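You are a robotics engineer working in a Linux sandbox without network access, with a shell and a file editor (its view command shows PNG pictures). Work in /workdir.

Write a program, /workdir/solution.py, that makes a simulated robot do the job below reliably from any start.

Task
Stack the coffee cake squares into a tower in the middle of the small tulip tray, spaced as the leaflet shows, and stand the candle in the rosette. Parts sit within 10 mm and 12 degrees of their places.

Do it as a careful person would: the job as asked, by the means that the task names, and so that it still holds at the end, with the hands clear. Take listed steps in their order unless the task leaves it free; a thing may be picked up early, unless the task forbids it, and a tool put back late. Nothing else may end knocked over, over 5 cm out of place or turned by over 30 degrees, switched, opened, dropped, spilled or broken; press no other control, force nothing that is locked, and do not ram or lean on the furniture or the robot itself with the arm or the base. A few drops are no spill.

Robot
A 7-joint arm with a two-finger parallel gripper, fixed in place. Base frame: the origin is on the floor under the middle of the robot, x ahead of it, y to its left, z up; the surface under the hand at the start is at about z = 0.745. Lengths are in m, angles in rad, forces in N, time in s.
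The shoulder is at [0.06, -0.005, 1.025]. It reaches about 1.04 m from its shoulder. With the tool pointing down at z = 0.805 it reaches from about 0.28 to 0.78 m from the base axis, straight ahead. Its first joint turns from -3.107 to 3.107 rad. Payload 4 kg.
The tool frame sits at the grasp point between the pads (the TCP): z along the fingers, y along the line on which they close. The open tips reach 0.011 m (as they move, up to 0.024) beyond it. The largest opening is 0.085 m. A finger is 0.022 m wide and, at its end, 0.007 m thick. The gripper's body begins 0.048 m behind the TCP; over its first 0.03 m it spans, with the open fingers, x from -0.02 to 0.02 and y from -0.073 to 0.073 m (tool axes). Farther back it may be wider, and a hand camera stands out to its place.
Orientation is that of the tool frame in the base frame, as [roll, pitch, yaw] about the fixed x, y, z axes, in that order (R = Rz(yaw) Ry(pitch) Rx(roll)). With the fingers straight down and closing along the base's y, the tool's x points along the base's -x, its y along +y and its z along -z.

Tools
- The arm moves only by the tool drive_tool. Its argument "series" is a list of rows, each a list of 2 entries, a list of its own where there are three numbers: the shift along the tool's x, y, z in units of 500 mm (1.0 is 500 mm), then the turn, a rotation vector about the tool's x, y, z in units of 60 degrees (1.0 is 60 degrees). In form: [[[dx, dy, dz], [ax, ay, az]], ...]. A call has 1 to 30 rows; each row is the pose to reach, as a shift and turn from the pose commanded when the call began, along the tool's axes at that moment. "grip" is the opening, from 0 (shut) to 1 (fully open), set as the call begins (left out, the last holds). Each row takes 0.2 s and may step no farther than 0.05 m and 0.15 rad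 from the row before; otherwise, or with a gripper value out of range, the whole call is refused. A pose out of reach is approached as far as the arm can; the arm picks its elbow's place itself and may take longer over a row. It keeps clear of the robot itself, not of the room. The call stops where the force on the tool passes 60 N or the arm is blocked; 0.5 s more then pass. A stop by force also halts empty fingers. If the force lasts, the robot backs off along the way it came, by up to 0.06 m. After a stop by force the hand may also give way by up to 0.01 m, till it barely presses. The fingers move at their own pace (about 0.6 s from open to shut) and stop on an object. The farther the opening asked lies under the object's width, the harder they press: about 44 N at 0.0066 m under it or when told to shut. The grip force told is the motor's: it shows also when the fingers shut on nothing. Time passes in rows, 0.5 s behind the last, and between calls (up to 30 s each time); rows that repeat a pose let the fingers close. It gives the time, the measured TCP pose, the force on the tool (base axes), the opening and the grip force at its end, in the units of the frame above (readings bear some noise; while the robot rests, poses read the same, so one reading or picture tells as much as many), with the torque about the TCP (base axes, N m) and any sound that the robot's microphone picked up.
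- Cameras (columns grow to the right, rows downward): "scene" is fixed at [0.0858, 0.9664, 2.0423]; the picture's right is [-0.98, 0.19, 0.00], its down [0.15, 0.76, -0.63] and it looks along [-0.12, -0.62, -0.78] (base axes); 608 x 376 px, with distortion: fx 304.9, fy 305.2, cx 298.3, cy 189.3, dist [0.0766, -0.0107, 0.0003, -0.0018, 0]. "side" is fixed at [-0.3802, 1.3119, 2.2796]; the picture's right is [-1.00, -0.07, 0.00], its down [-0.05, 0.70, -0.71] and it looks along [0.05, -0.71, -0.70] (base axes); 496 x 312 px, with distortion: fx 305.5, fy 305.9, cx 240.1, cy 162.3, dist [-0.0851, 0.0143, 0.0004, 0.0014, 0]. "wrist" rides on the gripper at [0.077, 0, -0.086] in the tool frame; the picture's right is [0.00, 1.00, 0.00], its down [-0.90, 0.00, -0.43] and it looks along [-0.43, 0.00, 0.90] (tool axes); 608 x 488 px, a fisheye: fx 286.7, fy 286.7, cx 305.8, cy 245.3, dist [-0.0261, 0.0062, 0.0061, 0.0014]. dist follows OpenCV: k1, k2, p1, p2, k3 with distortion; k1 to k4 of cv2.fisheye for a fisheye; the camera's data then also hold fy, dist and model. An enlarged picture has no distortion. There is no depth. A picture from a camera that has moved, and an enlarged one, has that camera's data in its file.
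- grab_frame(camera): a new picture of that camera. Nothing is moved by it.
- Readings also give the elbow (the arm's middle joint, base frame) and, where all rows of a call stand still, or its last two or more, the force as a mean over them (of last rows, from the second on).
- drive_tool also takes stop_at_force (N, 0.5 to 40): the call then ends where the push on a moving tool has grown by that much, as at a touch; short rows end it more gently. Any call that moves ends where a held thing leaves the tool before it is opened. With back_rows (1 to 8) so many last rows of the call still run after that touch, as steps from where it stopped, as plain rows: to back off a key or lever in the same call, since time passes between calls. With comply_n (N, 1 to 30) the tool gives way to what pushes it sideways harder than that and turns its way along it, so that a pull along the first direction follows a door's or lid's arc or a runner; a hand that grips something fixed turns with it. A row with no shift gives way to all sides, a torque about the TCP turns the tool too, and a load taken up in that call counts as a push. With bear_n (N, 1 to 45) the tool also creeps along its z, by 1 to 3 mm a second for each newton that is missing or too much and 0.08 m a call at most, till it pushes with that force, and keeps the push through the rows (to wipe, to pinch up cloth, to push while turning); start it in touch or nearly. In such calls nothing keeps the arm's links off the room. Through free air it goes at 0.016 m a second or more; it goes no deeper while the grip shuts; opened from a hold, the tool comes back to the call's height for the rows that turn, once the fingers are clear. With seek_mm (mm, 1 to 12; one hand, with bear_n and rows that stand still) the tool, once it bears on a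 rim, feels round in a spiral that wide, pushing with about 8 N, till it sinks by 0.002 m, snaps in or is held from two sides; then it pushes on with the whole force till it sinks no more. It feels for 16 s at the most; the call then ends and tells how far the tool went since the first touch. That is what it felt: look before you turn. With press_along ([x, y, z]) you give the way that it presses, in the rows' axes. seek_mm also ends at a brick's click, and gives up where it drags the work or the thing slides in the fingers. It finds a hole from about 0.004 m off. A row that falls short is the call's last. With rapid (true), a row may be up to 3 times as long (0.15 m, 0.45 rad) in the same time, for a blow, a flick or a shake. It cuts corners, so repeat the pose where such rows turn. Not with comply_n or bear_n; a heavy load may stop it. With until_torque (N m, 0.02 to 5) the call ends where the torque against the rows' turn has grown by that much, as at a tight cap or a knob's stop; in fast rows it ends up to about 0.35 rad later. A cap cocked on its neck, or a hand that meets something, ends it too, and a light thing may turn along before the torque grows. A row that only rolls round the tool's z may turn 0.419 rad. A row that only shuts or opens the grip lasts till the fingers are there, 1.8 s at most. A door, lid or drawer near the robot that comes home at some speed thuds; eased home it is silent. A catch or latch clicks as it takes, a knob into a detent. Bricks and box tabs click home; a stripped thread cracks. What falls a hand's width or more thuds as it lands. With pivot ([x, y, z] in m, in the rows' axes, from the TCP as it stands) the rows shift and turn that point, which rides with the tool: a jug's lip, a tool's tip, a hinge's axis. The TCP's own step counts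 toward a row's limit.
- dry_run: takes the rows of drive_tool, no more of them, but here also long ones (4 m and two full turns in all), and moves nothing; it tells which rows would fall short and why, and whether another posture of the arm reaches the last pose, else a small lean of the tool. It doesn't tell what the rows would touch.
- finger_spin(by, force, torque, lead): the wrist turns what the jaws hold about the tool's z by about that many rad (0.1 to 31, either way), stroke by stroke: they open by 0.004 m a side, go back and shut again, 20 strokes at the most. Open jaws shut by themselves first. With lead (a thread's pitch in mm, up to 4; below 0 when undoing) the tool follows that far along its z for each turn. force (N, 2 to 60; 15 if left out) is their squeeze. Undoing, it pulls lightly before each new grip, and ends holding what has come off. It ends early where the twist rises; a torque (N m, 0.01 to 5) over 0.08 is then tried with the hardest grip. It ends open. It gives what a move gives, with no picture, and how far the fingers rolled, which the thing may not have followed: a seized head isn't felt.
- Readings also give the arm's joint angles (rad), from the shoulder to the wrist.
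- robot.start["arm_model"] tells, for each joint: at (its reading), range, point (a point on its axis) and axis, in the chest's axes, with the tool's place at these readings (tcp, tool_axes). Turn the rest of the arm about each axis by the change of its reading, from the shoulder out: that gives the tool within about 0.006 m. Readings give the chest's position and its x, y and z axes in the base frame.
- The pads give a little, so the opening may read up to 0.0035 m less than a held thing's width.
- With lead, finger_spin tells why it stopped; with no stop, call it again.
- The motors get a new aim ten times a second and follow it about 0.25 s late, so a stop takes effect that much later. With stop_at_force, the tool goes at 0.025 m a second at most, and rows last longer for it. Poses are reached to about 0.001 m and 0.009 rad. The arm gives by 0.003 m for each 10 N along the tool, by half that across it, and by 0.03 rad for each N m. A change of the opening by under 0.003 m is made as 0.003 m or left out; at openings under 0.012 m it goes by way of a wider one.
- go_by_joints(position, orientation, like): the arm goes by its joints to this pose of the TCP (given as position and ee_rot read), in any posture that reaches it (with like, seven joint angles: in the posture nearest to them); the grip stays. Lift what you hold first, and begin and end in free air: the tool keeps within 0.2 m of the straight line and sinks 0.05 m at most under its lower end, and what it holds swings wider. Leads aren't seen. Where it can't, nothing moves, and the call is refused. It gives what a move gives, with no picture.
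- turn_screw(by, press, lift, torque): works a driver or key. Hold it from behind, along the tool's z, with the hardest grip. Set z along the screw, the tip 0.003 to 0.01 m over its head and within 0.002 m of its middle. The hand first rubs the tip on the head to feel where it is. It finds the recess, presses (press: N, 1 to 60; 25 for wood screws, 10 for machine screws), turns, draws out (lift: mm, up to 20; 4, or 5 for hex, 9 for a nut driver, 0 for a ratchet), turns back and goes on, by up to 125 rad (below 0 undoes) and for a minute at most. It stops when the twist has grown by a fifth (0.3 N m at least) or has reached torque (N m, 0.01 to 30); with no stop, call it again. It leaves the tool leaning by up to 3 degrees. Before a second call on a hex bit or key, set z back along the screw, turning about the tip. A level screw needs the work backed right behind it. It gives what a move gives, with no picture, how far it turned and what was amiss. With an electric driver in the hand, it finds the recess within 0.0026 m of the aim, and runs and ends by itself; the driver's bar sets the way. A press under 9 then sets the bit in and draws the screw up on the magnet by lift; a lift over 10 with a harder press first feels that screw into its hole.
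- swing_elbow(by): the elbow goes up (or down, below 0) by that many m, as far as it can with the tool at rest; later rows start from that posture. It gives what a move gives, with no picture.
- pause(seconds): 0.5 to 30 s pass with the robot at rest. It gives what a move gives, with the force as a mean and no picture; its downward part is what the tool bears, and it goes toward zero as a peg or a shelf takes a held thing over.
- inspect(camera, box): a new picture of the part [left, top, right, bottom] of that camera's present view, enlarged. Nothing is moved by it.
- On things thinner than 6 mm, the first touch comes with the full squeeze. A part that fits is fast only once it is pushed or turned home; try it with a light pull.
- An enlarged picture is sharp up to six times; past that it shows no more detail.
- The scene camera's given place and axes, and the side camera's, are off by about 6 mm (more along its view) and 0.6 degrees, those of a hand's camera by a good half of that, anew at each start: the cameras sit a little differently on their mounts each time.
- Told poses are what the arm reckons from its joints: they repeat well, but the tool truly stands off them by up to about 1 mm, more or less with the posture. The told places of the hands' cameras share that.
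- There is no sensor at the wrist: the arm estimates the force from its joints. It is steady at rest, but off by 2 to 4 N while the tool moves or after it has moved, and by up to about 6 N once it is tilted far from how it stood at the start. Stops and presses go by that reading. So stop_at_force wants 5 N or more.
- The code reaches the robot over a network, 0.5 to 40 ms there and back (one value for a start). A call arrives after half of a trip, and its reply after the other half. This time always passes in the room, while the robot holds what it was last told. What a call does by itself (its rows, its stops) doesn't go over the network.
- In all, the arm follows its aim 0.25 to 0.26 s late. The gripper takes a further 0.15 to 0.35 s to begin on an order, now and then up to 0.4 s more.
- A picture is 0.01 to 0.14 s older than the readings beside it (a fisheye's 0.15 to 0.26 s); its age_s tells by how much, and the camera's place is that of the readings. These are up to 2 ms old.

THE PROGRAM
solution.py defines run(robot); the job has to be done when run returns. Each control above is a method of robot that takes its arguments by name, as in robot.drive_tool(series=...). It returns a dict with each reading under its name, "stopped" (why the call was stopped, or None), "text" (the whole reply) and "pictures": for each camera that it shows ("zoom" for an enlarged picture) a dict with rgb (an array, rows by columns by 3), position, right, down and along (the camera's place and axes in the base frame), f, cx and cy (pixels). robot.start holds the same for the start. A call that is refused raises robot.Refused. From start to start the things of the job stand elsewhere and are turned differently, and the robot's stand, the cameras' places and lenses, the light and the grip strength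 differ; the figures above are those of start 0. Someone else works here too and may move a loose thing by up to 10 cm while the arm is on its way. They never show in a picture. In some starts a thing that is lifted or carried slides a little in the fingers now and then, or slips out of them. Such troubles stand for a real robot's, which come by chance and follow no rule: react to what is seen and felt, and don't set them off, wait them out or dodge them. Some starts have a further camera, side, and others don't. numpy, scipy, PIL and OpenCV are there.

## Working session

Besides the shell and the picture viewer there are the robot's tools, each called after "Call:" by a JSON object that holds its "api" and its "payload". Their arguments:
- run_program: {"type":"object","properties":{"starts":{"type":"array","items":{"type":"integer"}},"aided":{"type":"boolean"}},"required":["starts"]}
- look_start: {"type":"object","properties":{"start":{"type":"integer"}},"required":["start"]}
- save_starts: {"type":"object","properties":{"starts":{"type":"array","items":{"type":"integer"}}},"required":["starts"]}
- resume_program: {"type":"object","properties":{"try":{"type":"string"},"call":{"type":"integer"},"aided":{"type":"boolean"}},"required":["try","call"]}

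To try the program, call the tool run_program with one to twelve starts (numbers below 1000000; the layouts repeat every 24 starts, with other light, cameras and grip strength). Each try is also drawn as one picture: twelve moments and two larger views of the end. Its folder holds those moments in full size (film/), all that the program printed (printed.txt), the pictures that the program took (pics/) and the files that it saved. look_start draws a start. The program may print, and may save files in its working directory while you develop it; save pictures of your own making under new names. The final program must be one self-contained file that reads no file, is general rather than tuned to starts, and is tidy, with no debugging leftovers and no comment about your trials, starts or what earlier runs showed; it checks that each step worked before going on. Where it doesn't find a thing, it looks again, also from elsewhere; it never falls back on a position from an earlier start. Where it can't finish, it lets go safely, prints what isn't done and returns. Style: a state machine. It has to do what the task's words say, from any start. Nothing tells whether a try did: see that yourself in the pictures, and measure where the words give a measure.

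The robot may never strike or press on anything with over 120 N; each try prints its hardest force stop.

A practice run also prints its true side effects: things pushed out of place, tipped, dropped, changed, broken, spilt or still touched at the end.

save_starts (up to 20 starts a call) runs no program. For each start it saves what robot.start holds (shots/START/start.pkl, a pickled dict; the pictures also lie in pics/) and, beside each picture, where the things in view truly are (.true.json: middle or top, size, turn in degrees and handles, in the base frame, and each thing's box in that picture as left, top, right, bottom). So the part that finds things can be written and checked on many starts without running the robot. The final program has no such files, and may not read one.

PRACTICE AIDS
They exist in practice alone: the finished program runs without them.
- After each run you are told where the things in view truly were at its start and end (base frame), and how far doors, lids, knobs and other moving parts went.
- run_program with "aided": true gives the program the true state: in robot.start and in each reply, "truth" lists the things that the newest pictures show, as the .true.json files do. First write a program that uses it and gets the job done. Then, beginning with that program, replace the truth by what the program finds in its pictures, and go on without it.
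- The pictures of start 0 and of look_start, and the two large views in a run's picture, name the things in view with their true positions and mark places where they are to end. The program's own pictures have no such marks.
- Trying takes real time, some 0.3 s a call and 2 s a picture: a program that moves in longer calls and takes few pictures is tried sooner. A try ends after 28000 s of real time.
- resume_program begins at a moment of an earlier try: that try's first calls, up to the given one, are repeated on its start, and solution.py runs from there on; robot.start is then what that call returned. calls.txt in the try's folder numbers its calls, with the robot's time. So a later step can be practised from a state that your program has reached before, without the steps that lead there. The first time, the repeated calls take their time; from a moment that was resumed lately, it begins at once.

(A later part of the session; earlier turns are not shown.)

```bash
cd /workdir && cat src/b_vision.py
```

```text
# ---------------------------------------------------------------- pictures

SPONGE, TRAY_WHITE, CANDLE_BLUE = range(len(KINDS), len(KINDS) + 3)
FIELD_OF_VIEW = 1.0


def colour_classes(rgb):
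    """How well each pixel suits each icing (in the order of KINDS), sponge, tray and candle."""
    log = np.log(cv2.GaussianBlur(rgb, (0, 0), 1.2) + 4)
    warmth, rose = log[..., 0] - log[..., 2], log[..., 0] - log[..., 1]
    hue, red = rose / np.maximum(warmth, 0.03), rose - 0.33 * warmth
    rows, columns = warmth.shape
    light = log[..., 0] - np.log(np.percentile(rgb[rows // 12:3 * rows // 5, columns // 6:-columns // 6], 75) + 4)
    return np.dstack([
        ramp(hue, 0.42, 0.55) * ramp(hue, 1.0, 0.8) * ramp(light, 0, -0.6),
        ramp(warmth, 0.32, 0.22) * ramp(red, 0.03, 0) * ramp(red, -0.1, -0.06) * ramp(light, -1.4, -1.0),
        (0.4 * ramp(warmth, 0.25, 0.4) + 0.6 * ramp(warmth, 0.6, 0.78)) * ramp(np.abs(red), 0.1, 0.05),
        ramp(hue, 0.7, 0.9) * ramp(hue, 1.4, 1.2) * ramp(warmth, 0.08, 0.18) * ramp(warmth, 0.7, 0.5)
        * ramp(light, -1.3, -0.8),
        ramp(red, 0.02, 0.07) * ramp(red, 0.45, 0.35) * ramp(warmth, 0.35, 0.75) * ramp(light, -0.1, -0.5),
        ramp(np.abs(warmth), 0.17, 0.08) * ramp(np.abs(rose), 0.1, 0.05) * ramp(light, -1.3, -0.9),
        ramp(warmth, -0.15, -0.4) * ramp(rose - warmth, 0.03, 0.1) * ramp(log[..., 2], 3.0, 3.4)])


def lens_radius(angle, distortion):
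    """Distance from the picture's centre, in focal lengths, of a ray at `angle` from the axis."""
    if distortion is None:
        return np.tan(np.minimum(angle, 1.3))
    square = angle * angle
    k1, k2, k3, k4 = distortion
    return angle * (1 + square * (k1 + square * (k2 + square * (k3 + square * k4))))


@lru_cache(maxsize=4)
def pixel_rays(shape, focal, middle, distortion):
    """The ray of every second pixel, in the camera's axes."""
    rows, columns = np.mgrid[:shape[0]:2, :shape[1]:2] + 0.5
    offset = np.dstack([columns - middle[0], rows - middle[1]]) / focal
    angles = np.linspace(0, 1.3, 400)
    angle = np.interp(np.linalg.norm(offset, axis=2), lens_radius(angles, distortion), angles)
    return np.dstack([unit(offset + 1e-9) * np.sin(angle)[..., None], np.cos(angle)])


class View:
    """One picture of the wrist camera; `mount` corrects the camera's told place and axes."""

    def __init__(self, picture, hand, mount):
        self.rgb = np.asarray(picture["rgb"], np.float32)[..., :3]
        self.focal, self.middle = float(picture["f"]), (float(picture["cx"]), float(picture["cy"]))
        fisheye = picture.get("model") == "fisheye"
        self.distortion = tuple(float(k) for k in picture["dist"]) if fisheye else None
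        axes = Rotation.from_matrix(np.array([picture[name] for name in ("right", "down", "along")]).T).as_matrix()
        self.told = Frame(np.array(picture["position"], float), axes)
        self.hand = hand
        self.classes = colour_classes(self.rgb)
        smooth = cv2.GaussianBlur(self.rgb, (0, 0), 0.9)
        level = cv2.GaussianBlur(self.rgb.mean(2), (0, 0), 6)[..., None] + 25
        self.slopes = [cv2.Sobel(smooth, cv2.CV_32F, *way, ksize=1) / level for way in ((1, 0), (0, 1))]
        self.remount(mount)

    def remount(self, mount):
        self.camera = self.told.nudged(mount, self.told.axes)
        rays = pixel_rays(self.rgb.shape[:2], self.focal, self.middle, self.distortion)
        self.rays = rays @ self.camera.axes.T
        self.free = np.where(rays[..., 2] > np.cos(FIELD_OF_VIEW), np.inf, 0)
        self.free[[0, -1]] = self.free[:, [0, -1]] = 0
        self.free = self.depth(self.hand)

    def hide(self, boxes):
        self.free = self.depth(boxes)

    def depth(self, boxes):
        """How far each ray gets before it meets the hand or one of the boxes."""
        depth = self.free.copy()
        for box in boxes:
            box = replace(box, half=box.half + 0.0015)
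            way = box.centre - self.camera.centre
            spread = way @ way - box.half @ box.half
            near = self.rays @ way > (np.sqrt(spread) if spread > 0 else -np.inf)
            depth[near] = np.minimum(depth[near], box.entry(self.camera.centre, self.rays[near]))
        return depth

    def project(self, points, camera=None):
        x, y, z = np.moveaxis((camera or self.camera).local(points).astype(np.float32), -1, 0)
        off_axis = np.sqrt(x * x + y * y) + 1e-9
        scale = self.focal * lens_radius(np.minimum(np.arctan2(off_axis, z), 1.5), self.distortion) / off_axis
        return np.stack([x * scale + self.middle[0], y * scale + self.middle[1]], -1)

    def lookup(self, points, depth):
        """Row and column of each point, and whether nothing hides it."""
        pixels = self.project(points) + 0.5
        row = np.clip(pixels[..., 1], 0, self.rgb.shape[0] - 1).astype(int)
        column = np.clip(pixels[..., 0], 0, self.rgb.shape[1] - 1).astype(int)
        way = points - self.camera.centre
        return row, column, np.einsum("...i,...i", way, way) < depth[row // 2, column // 2] ** 2

    def find_edges(self, pixels, normals, sign, reach):
        """Offset along each normal (pixels) of the best colour step within reach, and its strength."""
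        steps = np.linspace(-1, 1, 41)
        spots = (pixels[:, None] + normals[:, None] * (reach[:, None] * steps)[..., None]).astype(np.float32)
        across = sum(cv2.remap(slope, spots[..., 0], spots[..., 1], cv2.INTER_CUBIC) * normals[:, axis, None, None]
                     for axis, slope in enumerate(self.slopes))
        strength = np.linalg.norm(across, axis=2) * np.where(across.sum(2) * sign[:, None] < 0, 0.35, 1)
        peaks = np.zeros_like(strength)
        inner = strength[:, 1:-1]
        peaks[:, 1:-1] = inner * ((inner >= strength[:, :-2]) & (inner >= strength[:, 2:]))
        best = (np.sqrt(peaks) * (1 - 0.5 * steps ** 2)).argmax(1)
        return steps[best] * reach, peaks[np.arange(len(best)), best]


def sights_of(views, others=()):
    """Pairs each view with its depth picture of the other things."""
    boxes = [box for thing in others for box in thing.boxes]
    return [(view, view.depth(boxes)) for view in views]


@dataclass
class Fit:
    """A fitted thing, its steps from the guess, the share of its edges found, and their number."""
    thing: Frame
    step: np.ndarray
    support: float
    points: int


def fit_outline(make, sights, spread, reaches, camera=lambda step, view: view.camera):
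    """Lays the outline of make(step) on the edges in the pictures; `spread` is each step's prior."""
    spread = np.asarray(spread, float)
    step, support, points = np.zeros(len(spread)), 0.0, 0
    for reach in reaches:
        trials = [step] + list(step + 0.01 * np.diag(spread))
        things = [make(trial) for trial in trials]
        rows, misses, weights = [], [], []
        for view, depth in sights:
            eye = view.camera.centre
            spots, ways, shown, sign = things[0].outline(eye)
            shown = shown & view.lookup(spots, depth)[2]
            if not shown.any():
                continue
            pixels = np.array([view.project(thing.outline(eye)[0][shown], camera(trial, view))
                               for trial, thing in zip(trials, things)], float)
            ahead = view.project(spots[shown] + 0.002 * unit(ways[shown]), camera(step, view))
            normals = unit(ahead - pixels[0] + 1e-9) @ np.array([[0, 1], [-1, 0]])
            scale = view.focal / np.linalg.norm(spots[shown] - eye, axis=1)
            offset, strength = view.find_edges(pixels[0], normals, sign[shown], 1.5 + reach * scale)
            noise = 0.5 + 0.0004 * scale
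            rows.append(((pixels[1:] - pixels[0]) * normals).sum(2).T / 0.01 / noise[:, None])
            misses.append(offset / noise)
            weights.append(ramp(strength, 0.03, 0.12))
        if not rows:
            return Fit(make(step), step, 0.0, 0)
        rows, misses, weights = np.vstack(rows), np.concatenate(misses), np.concatenate(weights)
        change = np.zeros(len(step))
        for tolerance in np.geomspace(max(reach / 0.001, 1.2), 1.2, 6):
            trust = weights / (1 + ((misses - rows @ change) / tolerance) ** 2)
            change = np.linalg.solve((rows.T * trust) @ rows + np.eye(len(step)),
                                     rows.T @ (trust * misses) - step / spread)
        step = step + change * spread
        support, points = np.mean(weights * (np.abs(misses - rows @ change) < 1.5)), len(rows)
    return Fit(make(step), step, support, points)


# ---------------------------------------------------------------- finding the tray

def grid_over(area, spacing, height):
    x, y = (np.arange(low, high + spacing / 2, spacing) for low, high in np.transpose(area))
    return np.stack(np.meshgrid(x, y, [height], indexing="ij"), -1)[:, :, 0]


def fit_tray(tray, sights, spread=(0.01, 0.01, 0.1), reaches=(0.008, 0.004, 0.002)):
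    return fit_outline(lambda s: tray.nudged(np.array([s[0], s[1], 0, 0, 0, s[2]])), sights, spread, reaches)


def search_tray(sights, table):
    """The best fit of a rim that is white within and not white without."""
    spacing = 0.004
    ground = grid_over(WORK_AREA + [[-0.2], [0.2]], spacing, table + (TRAY_SIDE + TRAY_END) / 2)
    white = np.zeros(ground.shape[:2], np.float32)
    for view, depth in sights:
        row, column, seen = view.lookup(ground, depth)
        white += seen * (view.classes[row, column, TRAY_WHITE] - 0.5)
    around = grid_over([[-0.224] * 2, [0.224] * 2], spacing, 0)
    yaws, scores = np.radians(np.arange(-90, 90, 3)), []
    for yaw in yaws:
        beyond = (np.abs(around @ turn(UP * yaw))[..., :2] - TRAY_HALF).max(-1)
        kernel = -np.sign(beyond) * (np.abs(beyond) < 0.016)
        scores.append(cv2.filter2D(white, -1, kernel.astype(np.float32), borderType=cv2.BORDER_CONSTANT))
    k, i, j = np.unravel_index(np.argmax(scores), np.shape(scores))
    return fit_tray(Tray(np.r_[ground[i, j, :2], table], turn(UP * yaws[k])), sights)


def calibrate(tray, views):
    """Fits the tray's place (steps 0 to 3) and the camera's mounting (steps 4 to 9) together."""
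    return fit_outline(lambda s: tray.nudged(np.array([s[0], s[1], s[2], 0, 0, s[3]])), sights_of(views),
                       [0.02, 0.02, 0.0003, 0.1] + [0.002] * 3 + [0.004] * 3, (0.014, 0.01, 0.006, 0.003, 0.002),
                       lambda s, view: view.told.nudged(s[4:], view.told.axes))


# ---------------------------------------------------------------- finding cakes and the candle

# How far a pose may be off, along and about three axes.
AT_REST = np.array([0.003, 0.003, 0.001, 0.01, 0.01, 0.06])
FLAT = np.array([0.003, 0.003, 0.003, 0.002, 0.002, 0.06])
ANY_TILT = np.array([0.003, 0.003, 0.003, 0.06, 0.06, 0.06])
ROUGHLY = np.array([0.005, 0.005, 0.002, 0.01, 0.01, 0.12])
TUMBLED = np.array([0.006, 0.006, 0.006, 0.2, 0.2, 0.2])
IN_HAND = np.array([0.002, 0.001, 0.004, 0.015, 0.06, 0.03])
SLID = np.array([0.005, 0.001, 0.008, 0.02, 0.25, 0.03])


def cake_colours(centres, axes, sights):
    """How well cakes at these poses show sponge and each icing, and how much of them is in sight."""
    turned = np.swapaxes(axes, -1, -2)
    samples = centres[:, None, None] + (FACE_SAMPLES.reshape(-1, 3) @ turned).reshape(-1, *FACE_SAMPLES.shape)
    middles, normals = centres[:, None] + FACE_MIDDLES @ turned, FACE_NORMALS @ turned
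    sponge, icing = np.zeros(len(centres)), np.zeros((len(centres), len(KINDS)))
    in_sight = np.zeros((len(centres), 6))
    for view, depth in sights:
        way = view.camera.centre - middles
        distance = np.linalg.norm(way, axis=2)
        weight = np.clip((way * normals).sum(2) / distance - 0.15, 0, 0.5) * 0.3 / np.maximum(distance, 0.15)
        pose, face = np.nonzero(weight)
        row, column, seen = view.lookup(samples[pose, face], depth)
        share = seen * weight[pose, face, None] / seen.shape[1]
        in_sight[pose, face] += share.sum(1)
        top = face == 0
        icing[pose[top]] += (view.classes[row[top], column[top], :len(KINDS)] * share[top, :, None]).sum(1)
        sponge += np.bincount(pose, (view.classes[row, column, SPONGE] * share).sum(1) * ~top, len(centres))
    sides, tops = in_sight[:, 1:].sum(1), in_sight[:, 0]
    total = 2 * sides + tops + 0.1
    iced = ramp((icing + 0.04) / (tops[:, None] + 0.1), 0, 0.4)
    return (2 * sponge[:, None] + icing) / total[:, None] * (0.5 + 0.5 * iced), total


def candle_colours(centres, axes, sights):
    """How well candles at these poses show as a blue stripe, and how much of them is in sight."""
    upward = axes[..., None, :, 2]
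    spine = centres[:, None] + np.linspace(COLLAR_TOP + 0.003, SHOULDER, 9)[:, None] * upward
    blue, in_sight = np.zeros(len(centres)), np.zeros(len(centres))
    for view, depth in sights:
        aside = 1.9 * WAX_RADIUS * unit(np.cross(spine - view.camera.centre, upward) + 1e-9)
        row, column, seen = view.lookup(np.stack([spine, spine + aside, spine - aside]), depth)
        middle, left, right = view.classes[row, column, CANDLE_BLUE]
        blue += (seen[0] * (middle - (left + right) / 2)).mean(1)
        in_sight += seen[0].mean(1)
    return blue / (in_sight + 0.1), in_sight


def colour_scores(kind, centres, axes, sights):
    if kind == "candle":
        return candle_colours(centres, axes, sights)
    scores, in_sight = cake_colours(centres, axes, sights)
    return scores[:, KINDS.index(kind)], in_sight


def climb(thing, sights, spread, axes=np.eye(3), rounds=6):
    """The pose near this one whose colours suit best, by sampling ever more narrowly."""
    random = np.random.default_rng(0)
    mean, spread = np.zeros(6), np.array(spread, float)
    for _ in range(rounds):
        steps = mean + spread * random.standard_normal((250, 6))
        scores, _ = colour_scores(thing.kind, thing.centre + steps[:, :3] @ axes.T,
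                                  turn(steps[:, 3:] @ axes.T) @ thing.axes, sights)
        best = steps[np.argsort(scores)[-25:]]
        mean, spread = best.mean(0), 0.25 * spread + 0.85 * best.std(0)
    return thing.nudged(mean, axes)


@dataclass
class Sighting:
    """A cake or the candle with the evidence for it."""
    thing: Frame
    colour: float
    support: float
    points: int

    @property
    def merit(self):
        return self.colour + self.support if self.points >= 12 else 0.0

    @property
    def sure(self):
        return self.merit > 1.05 and self.support > 0.62 and self.colour > 0.25


def sight(thing, sights, spread, axes=np.eye(3)):
    """Fits the thing to the pictures, from a pose that is right to a few millimetres."""
    fit = fit_outline(lambda step: thing.nudged(step, axes), sights, spread, (0.004, 0.0025, 0.0015))
    colour, _ = colour_scores(thing.kind, fit.thing.centre[None], fit.thing.axes, sights)
    return Sighting(fit.thing, colour[0], fit.support, fit.points)


def best_of(sightings):
    return max(sightings, key=lambda sighting: sighting.merit)


def sight_near(thing, sights, spread, axes=np.eye(3), span=(0, 1)):
    """Like sight, but where the fit is poor it also starts from around, along the axes in `span`."""
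    sighting = sight(thing, sights, spread, axes)
    if sighting.support > 0.75:
        return sighting
    starts = [thing.shifted(axes[:, span] @ step) for step in product((-0.006, 0, 0.006), repeat=2) if any(step)]
    return best_of([sighting] + [sight(start, sights, spread, axes) for start in starts])


def sight_resting(thing, sights):
    """Fits a thing that lies somewhere; a cake that lies nearly flat on a face is taken to lie flat."""
    sighting = sight_near(thing, sights, ANY_TILT)
    faces = np.vstack([sighting.thing.axes.T, -sighting.thing.axes.T])
    top = faces[faces[:, 2].argmax()]
    if thing.kind == "candle" or top[2] < np.cos(0.25):
        return sighting
    flat = sight_near(sighting.thing.nudged(np.r_[0, 0, 0, np.cross(top, UP)]), sights, FLAT)
    return flat if flat.merit > sighting.merit - 0.08 else sighting


def overlap(thing, others):
    """How deep the thing would stand in the others."""
    inner = np.vstack([thing.body.skin(0.012), thing.centre])
    return max([-box.distance(inner).min() for other in others for box in other.boxes], default=-1)


UPRIGHT = [turn(UP * yaw) for yaw in np.radians(np.arange(0, 90, 15))]
ON_SIDE = [turn(UP * yaw) @ turn([np.pi / 2, 0, 0]) for yaw in np.radians(np.arange(0, 360, 20))]
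UPSIDE_DOWN = [axes @ turn([np.pi, 0, 0]) for axes in UPRIGHT]
ASLANT = [turn(UP * yaw) @ turn([0.7, 0, 0]) for yaw in np.radians(np.arange(0, 360, 30))]


def cake_seeds(sights, area, feet, attitudes, kinds, others):
    """The poses of a coarse grid that stand out by their colours, best first."""
    columns = [KINDS.index(kind) for kind in kinds]
    lifts = [Box(UP, axes, CAKE_HALF).height * UP for axes in attitudes]
    seeds = []
    for foot in feet:
        ground = grid_over(area, 0.009, foot)
        vacant = np.ones(ground.shape[:2], bool)
        for box in (box for thing in others for box in thing.boxes):
            vacant &= box.distance(ground + UP * CAKE_HALF[2]) > 0.012
        vacant[vacant] = cake_colours(ground[vacant] + lifts[0], attitudes[0], sights)[0].max(1) > 0.2
        scores = np.zeros(ground.shape[:2] + (len(attitudes), len(kinds)))
        for k, axes in enumerate(attitudes):
            colours, in_sight = cake_colours(ground[vacant] + lifts[k], axes, sights)
            scores[vacant, k] = colours[:, columns] * ramp(in_sight, 0, 1)[:, None]
        best = scores.max((2, 3))
        for i, j in zip(*np.nonzero((best == maximum_filter(best, 5)) & (best > 0.35))):
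            k, kind = np.unravel_index(scores[i, j].argmax(), scores.shape[2:])
            seeds.append((best[i, j], Cake(ground[i, j] + lifts[k], attitudes[k], kinds[kind])))
    return [cake for _, cake in sorted(seeds, key=lambda seed: -seed[0])]


def rests(cake, table, others):
    """Whether it lies on the table, a board, the tray or other cakes, as a picture of a cake would not."""
    foot = cake.centre[2] - cake.body.height - table
    return foot > -0.007 and (foot < 0.015 or overlap(cake.shifted(-0.005 * UP), others) > 0)


def find_cakes(views, area, table, known, missing, thorough):
    """The missing cakes that lie in the area: upright ones and, if thorough, stacked and tumbled ones."""
    found, missing = [], Counter({kind: missing[kind] for kind in KINDS})
    levels = table + np.array([0.007, 0.042, 0.076])
    passes = [(levels[:1], UPRIGHT, ROUGHLY), (levels, UPRIGHT, ROUGHLY),
              (levels, UPRIGHT + ON_SIDE + UPSIDE_DOWN + ASLANT, TUMBLED)]
    for feet, attitudes, spread in passes if thorough else passes[:1]:
        if not +missing:
            break
        sights = sights_of(views, known + found)
        seeds = cake_seeds(sights, area, feet, attitudes, list(+missing), known + found)
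        rough = [sight(climb(seed, sights, spread), sights, ANY_TILT) for seed in seeds[:2 * sum(missing.values()) + 6]]
        for guess in sorted(rough, key=lambda sighting: -sighting.merit):
            cake = guess.thing
            if missing[cake.kind] and guess.merit > 0.75 and overlap(cake, known + found) < 0.008:
                sighting = sight_resting(cake, sights_of(views, known + found))
                if sighting.sure and sighting.colour > 0.45 and rests(sighting.thing, table, known + found):
                    found.append(sighting.thing)
                    missing[cake.kind] -= 1
    return found


def either_way(candle):
    """The candle and, unless it stands, the same stripe with the wick at the other end."""
    reverse = candle.nudged(np.array([0, 0, COLLAR_TOP + WAX_TOP, np.pi, 0, 0]), candle.axes)
    return [way for way in (candle, reverse) if way.tilt < 2.2]


def find_candle(views, area, table, known):
    """The candle, standing or lying, as a list of one; empty if the pictures don't show it."""
    sights = sights_of(views, known)
    heights = table + np.array([0.007, 0.016, 0.03, 0.045, 0.06, 0.08, 0.1, 0.12, 0.14, 0.16])
    spots = np.vstack([grid_over(area, 0.005, height).reshape(-1, 3) for height in heights])
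    blue, in_sight = np.zeros(len(spots)), np.full(len(spots), 0.5)
    for view, depth in sights:
        row, column, seen = view.lookup(spots, depth)
        blue += seen * view.classes[row, column, CANDLE_BLUE]
        in_sight += seen
    spots = spots[np.argsort(-blue / in_sight)[:3000]]
    attitudes = UPRIGHT[:1] + ON_SIDE[:9] + ASLANT
    scores = np.array([candle_colours(spots, axes, sights)[0] for axes in attitudes])
    sightings = []
    for _ in range(4):
        k, i = np.unravel_index(scores.argmax(), scores.shape)
        scores[:, np.linalg.norm(spots - spots[i], axis=1) < 0.02] = -1
        rough = climb(Candle(spots[i], attitudes[k]), sights, TUMBLED)
        sightings += [sight(way, sights, ANY_TILT) for way in either_way(rough)]
    best = best_of(sightings)
    return [best.thing] if best.sure else []
```

```bash
cd /workdir && cat src/c_planning.py src/d_arm.py src/z_debug.py
```

```text
# ---------------------------------------------------------------- planning

DOWN = np.diag([1.0, -1.0, -1.0])
ORIGIN = Frame(np.zeros(3), np.eye(3))
SHOULDER_JOINT = np.array([0.06, 0.0, 1.025])
WRIST_JOINT = np.array([0.0, 0.0, -0.3095])
UPPER_ARM, FOREARM, FULL_STRETCH = 0.421, 0.314, 0.712
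ROW_SHIFT, ROW_TURN = 0.036, 0.115
LEANS = np.array([0, 0.1, 0.2, 0.3, 0.42, 0.55, 0.7, 0.85, 1.05])
AMPLE_ROOM, LEAST_ROOM = 0.008, -0.005


@dataclass(frozen=True)
class Handling:
    """How a sort of thing is taken and set down."""
    width: float
    openings: tuple     # on the way in, roomiest first
    grip: float
    release: float
    squeeze: tuple      # least and most finger force of a sound hold
    depth: float        # from the TCP to the thing's centre
    lean: float         # the tool's lean that shows it best
    slack: float        # how far beside its place it may be set to give the fingers room
    hover: float        # heights over the end pose at which the hand stops to look
    before_taking: float
    before_setting: float


CAKE_HANDLING = Handling(0.048, (0.062, 0.054), 0.0444, 0.052, (0.75, 6), 0.02, 0.0, 0.002, 0.06, 0.026, 0.008)
CANDLE_HANDLING = Handling(0.01, (0.034, 0.022), 0.008, 0.024, (8, 60), 0.012, -0.4, 0.0, 0.07, 0.05, 0.021)


def handling(thing):
    return CANDLE_HANDLING if thing.kind == "candle" else CAKE_HANDLING


def tool_axes(yaw, roll, lean):
    """The tool points down, leaning away from the camera's side by `lean` and rolled about the level."""
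    return Rotation.from_euler("ZXY", [yaw, roll, -lean]).as_matrix() @ DOWN


def attitude(tool):
    """Yaw, roll and lean; the yaw lies within half a turn of the arm's bearing."""
    x, y, z = tool.axes.T
    bearing = np.arctan2(*(tool.centre - SHOULDER_JOINT)[1::-1])
    return np.array([bearing + wrap(np.arctan2(y[0], -y[1]) - bearing), np.arcsin(np.clip(-y[2], -1, 1)),
                     np.arctan2(x[2], -z[2])])


def apart(one, other):
    """Distance and angle between two frames."""
    cosine = (np.trace(one.axes.T @ other.axes) - 1) / 2
    return np.linalg.norm(one.centre - other.centre), np.arccos(np.clip(cosine, -1, 1))


def raised(tool, height):
    """Backed upward in the plane of the pads."""
    closing = tool.axes[:, 1]
    return tool.shifted(height * unit(UP - closing[2] * closing))


def strain(tool):
    """How awkward the pose is for the arm with its elbow up; infinite where it is out of reach."""
    wrist = tool.out(WRIST_JOINT) - SHOULDER_JOINT
    stretch, bearing = np.linalg.norm(wrist), np.arctan2(wrist[1], wrist[0])
    yaw, roll, lean = attitude(tool)
    if not 0.28 < stretch < FULL_STRETCH or abs(lean) > 1.35 or abs(roll) > 0.7:
        return np.inf
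    slope = np.arcsin(wrist[2] / stretch) - np.arccos(
        (stretch ** 2 + FOREARM ** 2 - UPPER_ARM ** 2) / (2 * stretch * FOREARM))
    x, y, z = (np.cos(slope) * spokes(bearing) + np.sin(slope) * UP) @ tool.axes
    bend, twist = np.arccos(z), max(abs(np.arctan2(y, x)), abs(wrap(yaw - bearing)))
    if not 0.3 < bend < 1.9 or twist > 2.7:
        return np.inf
    return 0.03 * twist + 0.3 * lean ** 2 + 0.3 * abs(roll) + 5 * max(0, stretch - 0.68) + max(0, 0.5 - bend)


def within_reach(tool):
    """The pose, drawn toward the base as far as its height demands."""
    wrist = tool.out(WRIST_JOINT) - SHOULDER_JOINT
    excess = np.hypot(*wrist[:2]) - np.sqrt(max(FULL_STRETCH ** 2 - wrist[2] ** 2, 0.1))
    return tool.shifted(-max(excess, 0) * unit(wrist * [1, 1, 0]))


def between(start, end):
    """The poses after `start` on the straight way to `end`, each one row from the last."""
    first, last = attitude(start), attitude(end)
    rows = max(apart(start, end)[0] / ROW_SHIFT, np.abs(last - first).sum() / ROW_TURN, 1)
    return [Frame(start.centre + share * (end.centre - start.centre), tool_axes(*(first + share * (last - first))))
            for share in np.linspace(0, 1, int(np.ceil(rows)) + 1)[1:]]


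@lru_cache(maxsize=None)
def hand_skin(opening):
    """Points on the fingers, and on the bulkier parts up to the wrist, in the tool's frame."""
    boxes = hand_boxes(ORIGIN, opening)
    wrist = Box(-0.28 * UP, np.eye(3), np.array([0.05, 0.05, 0.08]))
    return (np.vstack([box.skin(0.007) for box in boxes[:-3]]),
            np.vstack([box.skin(0.018) for box in boxes[-3:] + [wrist]]))


class Obstacles:
    """The things that the hand must keep off, each with all the space below it."""

    def __init__(self, things):
        columns = [box.column() for thing in things for box in thing.boxes] or [Box(-UP, np.eye(3), 0 * UP)]
        self.centres, self.axes, self.halves = (np.array([getattr(column, name) for column in columns])
                                                for name in ("centre", "axes", "half"))

    def beyond(self, points, margin):
        """How far the points lie outside each column near them, along its axes."""
        radii = np.hypot(*self.halves.T[:2])[:, None] + 2 * margin
        corners = np.c_[self.centres[:, :2] - radii, self.centres[:, :2] + radii]
        tops = self.centres[:, 2] + self.halves[:, 2] + margin
        low, high = points.min(0), points.max(0)
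        near = (corners[:, :2] < high[:2]).all(1) & (corners[:, 2:] > low[:2]).all(1) & (tops > low[2])
        points = points[points[:, 2] < tops[near].max(initial=0)]
        return np.abs((points - self.centres[near, None]) @ self.axes[near]) - self.halves[near, None]

    def room(self, tool, shape):
        """The least distance of `shape` from the things and from the back, which lies behind what is gripped."""
        points = tool.out(shape)
        beyond = self.beyond(points, AMPLE_ROOM)
        distances = np.linalg.norm(np.maximum(beyond, 0), axis=-1) + np.minimum(beyond.max(-1), 0)
        back = max(BACK_LIMIT, tool.centre[0] + 0.02) + BACK_SLOPE * (points[:, 2] - TABLE_HEIGHT)
        return min(distances.min(initial=AMPLE_ROOM), (back - points[:, 0]).min())

    def lift(self, points, margin=0.016):
        """How far the points must rise to pass over everything."""
        beyond = self.beyond(points, margin)
        above = beyond[..., 2][(beyond[..., :2] < margin).all(-1)]
        return max(margin - above.min(initial=margin), TABLE_HEIGHT + 0.055 - points[:, 2].min())

    def route(self, start, end, shape):
        """Poses that take `shape` (points in the tool's frame) up, over everything and down to `end`."""
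        poses = [start] + between(start, end)
        for _ in range(2):
            needed = maximum_filter([pose.centre[2] + self.lift(pose.out(shape)) for pose in poses], 3)
            heights = np.minimum(np.maximum.accumulate(needed), np.maximum.accumulate(needed[::-1])[::-1])
            poses = [within_reach(pose.shifted(UP * (height - pose.centre[2])))
                     for pose, height in zip(poses, heights)]
        dwell = poses[:1] * 2 if poses[0].centre[2] > start.centre[2] + 0.01 else []
        return dwell + poses + [end]

    def fit_hand(self, tool, opening, slack):
        """The cost of having the hand there, and the best pose within `slack` along the closing line."""
        fingers, bulk = hand_skin(opening)
        headroom = tool.out(bulk)[:, 2].min() - TABLE_HEIGHT
        tries = []
        for shift in (0, slack, -slack) if slack > 0 else (0,):
            pose = tool.shifted(shift * tool.axes[:, 1])
            room = min(self.room(pose, fingers), self.room(pose, bulk) - 0.004 * (headroom < 0.08))
            cost = 60 * (AMPLE_ROOM - room) + 500 * max(-room, 0) + 25 * abs(shift) + 10 * max(0.08 - headroom, 0)
            tries.append((cost if room > LEAST_ROOM and headroom > 0.018 else np.inf, pose))
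            if room > AMPLE_ROOM / 2:
                break
        return min(tries, key=lambda entry: entry[0])


def grasps(thing):
    """Tool poses whose pads lie flat on the thing and stay off the surface under it."""
    x, y, z = thing.axes.T
    if thing.kind != "candle":
        closings = [x, -x, y, -y]
    elif thing.tilt < 0.25:
        closings = spokes(np.radians(np.arange(0, 360, 30)))
    else:
        closings = np.outer([1, -1], unit(np.cross(z, UP)))
    manner = handling(thing)
    fingers, _ = hand_skin(manner.grip)
    floor = thing.centre[2] - min(thing.body.height, CAKE_HALF[2]) + 0.001
    for closing, lean in product(closings, np.r_[LEANS, -LEANS[1:]]):
        axes = tool_axes(np.arctan2(closing[0], -closing[1]), -np.arcsin(np.clip(closing[2], -1, 1)), lean)
        tool = Frame(thing.centre - manner.depth * axes[:, 2], axes)
        yield tool.shifted(UP * max(floor - tool.out(fingers)[:, 2].min(), 0))


def equivalents(goal):
    """The turns of an upright thing that look the same."""
    count = 12 if goal.kind == "candle" else 4
    return [replace(goal, axes=turn(UP * 2 * np.pi * k / count) @ goal.axes) for k in range(count)]


def ways_to_rest(cake, spot):
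    """Poses from which it comes to rest on the spot: upright, or on a side if it is upside down now."""
    tips = (0,) if cake.tilt < 0.9 else (0, 0.5) if cake.tilt < 2.3 else (np.pi / 2, np.pi / 2 + 0.25)
    attitudes = [turn(UP * yaw * np.pi / 4) @ turn([tip, 0, 0]) @ turn(UP * quarter * np.pi / 2)
                 for tip in tips for yaw in range(8) for quarter in range(4 if tip else 1)]
    return [replace(cake, centre=spot + UP * Box(UP, axes, CAKE_HALF).height, axes=axes) for axes in attitudes]


def misfit(thing, goal):
    """How far it is from its place, as a share of what the task allows."""
    if thing.kind == "candle":
        offset, angle = thing.out(UP * COLLAR_FOOT) - goal.out(UP * COLLAR_FOOT), thing.tilt
    else:
        offset, angle = thing.centre - goal.centre, np.hypot(wrap(thing.yaw - goal.yaw, np.pi / 2), thing.tilt)
    return max(np.linalg.norm(offset * [1, 1, 0.6]) / 0.01, angle / np.radians(12))


def in_the_way(thing, others):
    """Those of the others that would meet the thing on its way straight up."""
    skin = thing.body.shifted(0.006 * UP).skin(0.008)
    return [other for other in others if other is not thing
            and min(box.column().distance(skin).min() for box in other.boxes) < 0]


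def lying_on(thing, others):
    return [other for other in in_the_way(thing, others) if other.centre[2] > thing.centre[2] + 0.008]


@dataclass
class Move:
    """Takes `thing` at the tool pose `grasp` and sets it down as `goal` at the tool pose `drop`."""
    thing: Frame
    grasp: Frame
    opening: float
    goal: Frame
    drop: Frame
    cost: float


class Planner:
    """Chooses grasps and drops that leave the hand room; poses that went wrong before cost more."""

    def __init__(self):
        self.failures = []

    def effort(self, tool, hover):
        cost = max(strain(tool), strain(raised(tool, hover)))
        if np.isfinite(cost):
            gaps = (apart(tool, failure) for failure in self.failures)
            cost += 0.7 * sum(distance < 0.02 and angle < 0.25 for distance, angle in gaps)
        return cost

    def drop(self, held, goals, obstacles, tool):
        """The best goal and tool pose for a thing that sits in the hand as `held`, or None."""
        manner, options = handling(held), []
        for goal in goals:
            drop = ORIGIN.carried(held, goal)
            cost = self.effort(drop, manner.hover) + 0.3 * apart(drop, tool)[1]
            if np.isfinite(cost):
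                crowding, drop = obstacles.fit_hand(drop, manner.release, manner.slack)
                options.append((cost + crowding, held.carried(ORIGIN, drop), drop))
        cost, goal, drop = min(options, key=lambda option: option[0], default=(np.inf, None, None))
        return (goal, drop) if np.isfinite(cost) else None

    def move(self, tasks, scene):
        """The best move among `tasks`, pairs of a thing and its possible goals, or None."""
        options = []
        for thing, goals in tasks:
            manner, obstacles = handling(thing), Obstacles([other for other in scene if other is not thing])
            for grasp in grasps(thing):
                cost = self.effort(grasp, manner.hover) + 0.4 * abs(attitude(grasp)[2] - manner.lean)
                for goal in goals if np.isfinite(cost) else ():
                    drop = grasp.carried(thing, goal)
                    options.append((cost + self.effort(drop, manner.hover), thing, grasp, goal, drop, obstacles))
        moves, takings = [], {}
        for cost, thing, grasp, goal, drop, obstacles in sorted(options, key=lambda option: option[0]):
            if cost >= min((move.cost for move in moves), default=np.inf):
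                break
            manner = handling(thing)
            if grasp not in takings:
                takings[grasp] = self.taking(grasp, manner, obstacles)
            crowding, pose, opening = takings[grasp]
            if np.isfinite(crowding):
                crowding += obstacles.fit_hand(drop, manner.release, manner.slack)[0]
            if np.isfinite(crowding):
                moves.append(Move(thing, pose, opening, goal, drop, cost + crowding))
        return min(moves, key=lambda move: move.cost, default=None)

    @staticmethod
    def taking(grasp, manner, obstacles):
        """Cost, tool pose and opening of the roomiest way to come in at this grasp."""
        ways = []
        for k, opening in enumerate(manner.openings):
            cost, pose = obstacles.fit_hand(grasp, opening, (opening - manner.width) / 2 - 0.0035)
            ways.append((cost + 0.25 * k, pose, opening))
        return min(ways, key=lambda way: way[0])


# ---------------------------------------------------------------- the arm

FULL_OPENING, FINGER_STEP = 0.085, 0.0032
TOUCH = 7.0


class Upset(Exception):
    """A step did not work; `spot` is where to look for what has changed."""

    def __init__(self, what, spot):
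        super().__init__(what)
        self.spot = spot


class Arm:
    """The robot's controls in terms of frames. `held` is the thing in the hand, in the tool's frame."""

    def __init__(self, robot):
        self.robot = robot
        self.mount = np.zeros(6)
        self.held = None
        self.read(robot.start)

    def read(self, reply):
        self.tool = Frame(np.array(reply["position"], float), Rotation.from_euler("xyz", reply["ee_rot"]).as_matrix())
        self.opening, self.squeeze, self.stopped = reply["width"], reply["finger_force"], reply["stopped"]

    def call(self, control, **arguments):
        try:
            self.read(control(**arguments))
        except self.robot.Refused as refusal:
            raise Upset(f"a call was refused ({refusal})", self.tool.centre) from refusal

    @property
    def cargo(self):
        return self.held and self.held.carried(ORIGIN, self.tool)

    @property
    def shape(self):
        """Points on the hand and its cargo, in the tool's frame."""
        parts = list(hand_skin(round(self.opening, 3)))
        if self.held:
            body = self.held.part(SPIKE_TIP, WICK_TOP, COLLAR_RADIUS) if self.held.kind == "candle" else self.held.body
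            parts.append(body.skin(0.01))
        return np.vstack(parts)

    def unfold(self, tool):
        """Goes by the joints into the elbow-up posture that all later moves keep."""
        self.call(self.robot.go_by_joints, position=tool.centre.tolist(),
                  orientation=Rotation.from_matrix(tool.axes).as_euler("xyz").tolist(),
                  like=[0, 0.4, 0, 1.4, 0, 1.1, 0])

    def drive(self, poses, **options):
        rows = [[(self.tool.local(pose.centre) / 0.5).tolist(),
                 (Rotation.from_matrix(self.tool.axes.T @ pose.axes).as_rotvec() / (np.pi / 3)).tolist()]
                for pose in poses]
        self.call(self.robot.drive_tool, series=rows, **options)

    def follow(self, waypoints, gently=False):
        """Moves through the waypoints and comes to rest on the last; gently, it stops at a touch."""
        end, options = waypoints[-1], {"stop_at_force": TOUCH} if gently else {}
        ahead = [pose for start, stop in zip([self.tool] + waypoints, waypoints) for pose in between(start, stop)]
        for _ in range(8):
            rows = (between(self.tool, ahead[0]) + ahead[1:] + [end])[:30]
            self.drive(rows, **options)
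            if self.stopped:
                self.review_stop()
            gaps = [distance + 0.2 * angle for distance, angle in (apart(self.tool, pose) for pose in ahead[:30])]
            ahead = ahead[len(gaps) - np.argmin(gaps[::-1]):] or [end]
            distance, angle = apart(self.tool, end)
            if len(ahead) == 1 and (distance < 0.0008 and angle < 0.01 or len(rows) == 2 and distance < 0.002):
                return
        raise Upset("the arm did not reach its pose", end.centre)

    def review_stop(self):
        """A light grip may feel empty for a moment; any other stop is an upset."""
        reason = self.stopped
        if not (self.held and "left the tool" in reason):
            raise Upset(f"the arm was stopped ({reason})", self.tool.centre)
        self.wait_for_fingers()
        if not self.feels_cargo():
            self.check_cargo(self.look(), [])

    def set_opening(self, opening):
        self.drive([self.tool], grip=opening / FULL_OPENING)

    def wait_for_fingers(self):
        """Waits till the fingers have come to rest, and tells whether they have."""
        readings = []
        for _ in range(12):
            self.call(self.robot.pause, seconds=0.5)
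            readings = readings[-2:] + [(self.opening, self.squeeze)]
            if len(readings) == 3 and (np.ptp(readings, axis=0) < [0.0012, 1.5 + 0.2 * self.squeeze]).all():
                self.opening, self.squeeze = np.mean(readings, axis=0)
                return True
        return False

    def close(self, manner):
        """Closes in small steps, so that the pads arrive slowly, and tells whether the hold is sound."""
        least, most = manner.squeeze
        self.set_opening(manner.grip + FINGER_STEP)
        for opening in (manner.grip, manner.grip, manner.grip - FINGER_STEP):
            self.set_opening(opening)
            steady = self.wait_for_fingers()
            if self.squeeze > least:
                return steady and self.squeeze < most and self.opening < manner.width + 0.002
        return False

    def feels_cargo(self):
        return self.squeeze > 0.6 * handling(self.held).squeeze[0]

    def look(self):
        picture = self.robot.grab_frame(camera="wrist")["pictures"]["wrist"]
        return View(picture, hand_boxes(self.tool, self.opening)[:-2], self.mount)

    def check_cargo(self, view, others):
        """Measures how the cargo sits in the hand, or raises an upset if it is gone."""
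        cargo, closing = self.cargo, self.tool.axes[:, 1]
        upward = unit(UP - closing[2] * closing)
        axes = np.array([np.cross(closing, upward), closing, upward]).T
        sights = sights_of([view], others)
        sighting = sight(cargo, sights, IN_HAND, axes)
        if not sighting.sure:
            guesses = [cargo, climb(cargo, sights, SLID, axes)]
            sighting = best_of([sight_near(guess, sights, IN_HAND, axes, (0, 2)) for guess in guesses])
        if sighting.sure and np.linalg.norm(sighting.thing.centre - cargo.centre) < 0.03:
            self.held = sighting.thing.carried(self.tool, ORIGIN)
        elif not self.feels_cargo():
            self.held = None
            raise Upset(f"the {name_of(cargo)} slipped out of the fingers", self.tool.centre)


# ================================================================ DEBUG (not part of the final program)
import builtins as _b, pickle as _pickle, time as _time, traceback as _tb, os as _os
_out = open(_os.environ.get('DBG_OUT', 'out.txt'), 'w')
np.set_printoptions(precision=1, suppress=True, linewidth=200)
def _log(*a): _b.print(*a, file=_out, flush=True)
def print(*a): _log('>>>>', *a); _b.print(*[str(x)[:90] for x in a])
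class _Rec:
    def __init__(s, robot):
        s.r = robot; s.Refused = robot.Refused; s.start = robot.start; s.n = 0; s.truth = []; s.time = 0
        s.f = open('replies.pkl', 'wb') if not _os.environ.get('DBG_OUT') else None; s.keep('start', {}, robot.start)
    def keep(s, name, kw, r):
        if s.f:
            q = dict(r); q['pictures'] = {c: {k: v for k, v in p.items() if k != 'rgb'} for c, p in r.get('pictures', {}).items()}
            _pickle.dump((name, kw, q), s.f); s.f.flush()
    def __getattr__(s, name):
        def f(**kw):
            s.n += 1
            r = getattr(s.r, name)(**kw); s.keep(name, kw, r); s.time = r.get('time', s.time)
            if name == 'grab_frame': s.truth = r.get('truth') or []
            extra = [l for l in r['text'].split('\n') if l.startswith(('heard', 'fell', 'row', 'short')) or 'short' in l]
            if r['stopped'] or extra: _log('     !! call', s.n, name, (r['stopped'] or '')[:60], extra, r.get('width'), r.get('finger_force'), r.get('wrist_force'))
            return r
        return f
_K = dict(choc='chocolate', whit='white', coff='coffee', rose='rosette', birt='candle', smal='tray')
def _err(t):
    kind = getattr(t, 'kind', 'tray'); T = [x for x in _R.truth if _K.get(x['name'][:4]) == kind]
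    s = '%s %s y%.0f t%.0f' % (kind[:5], np.round(t.centre * 1e3).astype(int), np.degrees(wrap(t.yaw, np.pi / 2)), np.degrees(t.tilt))
    if not T: return s
    c = t.out(UP * dict(rosette=.007, candle=-.012, tray=.0165).get(kind, 0))
    x = min(T, key=lambda x: np.linalg.norm(x['centre'] - c))
    return s + ' err %s y%.0f (true tilt %d)' % ((c - x['centre']) * 1e3, np.degrees(wrap(t.yaw - np.radians(x['yaw']), np.pi / 2)), x['tilt'])
def _wrap(cls, name, before=None, after=None):
    g = getattr(cls, name)
    def f(s, *a, **k):
        if before: before(s, *a)
        r = g(s, *a, **k)
        if after: after(s, r, *a)
        return r
    f.__name__ = name; setattr(cls, name, f)
for _n in 'start find_tray search approach grip carry lower release check wind_up'.split():
    _wrap(Job, _n, lambda s, n=_n: _log('[%d %.0fs] %s' % (_R.n, _R.time, n), *([s.searches[0][0] * 1e3] if n == 'search' else [])))
_wrap(Job, 'find_tray', after=lambda s, r: s.tray and _log('   tray', _err(s.tray), 'mount', s.arm.mount * 1e3))
_wrap(Job, 'update_tray', after=lambda s, r, v: _log('   tray', _err(s.tray)))
def _things(s, r, v, area, thorough):
    for t in s.things:
        if within(area, t): _log('     ', _err(t))
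    _log('   missing', dict(s.missing))
_wrap(Job, 'update_things', after=_things)
_wrap(Job, 'choose_move', after=lambda s, r, p, sp: _log('MOVE', p, s.place, s.move and (_err(s.move.thing), 'grasp', np.round(attitude(s.move.grasp), 2).tolist(), s.move.opening, 'drop', np.round(attitude(s.move.drop), 2).tolist(), round(s.move.cost, 2))))
_last = [None]
def _note(g):
    def f(*a, **k):
        r = g(*a, **k); _last[0] = r; return r
    return f
sight_near = _note(sight_near); sight = _note(sight); fit_tray = _note(fit_tray)
def _ev(): x = _last[0]; return 'c%.2f s%.2f n%d' % (getattr(x, 'colour', 0), x.support, x.points)
_wrap(Job, 'find_again', after=lambda s, r, t, v: _log('     seen', _err(r), _ev(), *(['misfit %.2f' % misfit(r, s.goal(s.place))] if s.place is not None and misfit(r, s.goal(s.place)) < 2 else [])))
_wrap(Job, 'check_tray', after=lambda s, r, v: _log('     tray', _ev(), _last[0].step * 1e3))
_wrap(Arm, 'check_cargo', after=lambda s, r, *a: _log('     held', _err(s.cargo), 'in hand', s.held.centre * 1e3, _ev(), s.opening, s.squeeze))
_wrap(Arm, 'wait_for_fingers', after=lambda s, r: _log('     fingers', r, round(s.opening, 4), round(s.squeeze, 1)))
_wrap(Job, 'recover', lambda s, u, st: _log('     last evidence', _last[0] and _ev()))
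_run = run
def run(robot):
    global _R
    _R = _Rec(robot); t = _time.time()
    try: _run(_R)
    except Exception: _log(_tb.format_exc()); raise
    _log('calls', _R.n, 'time', _R.time, 'real', round(_time.time() - t))
```

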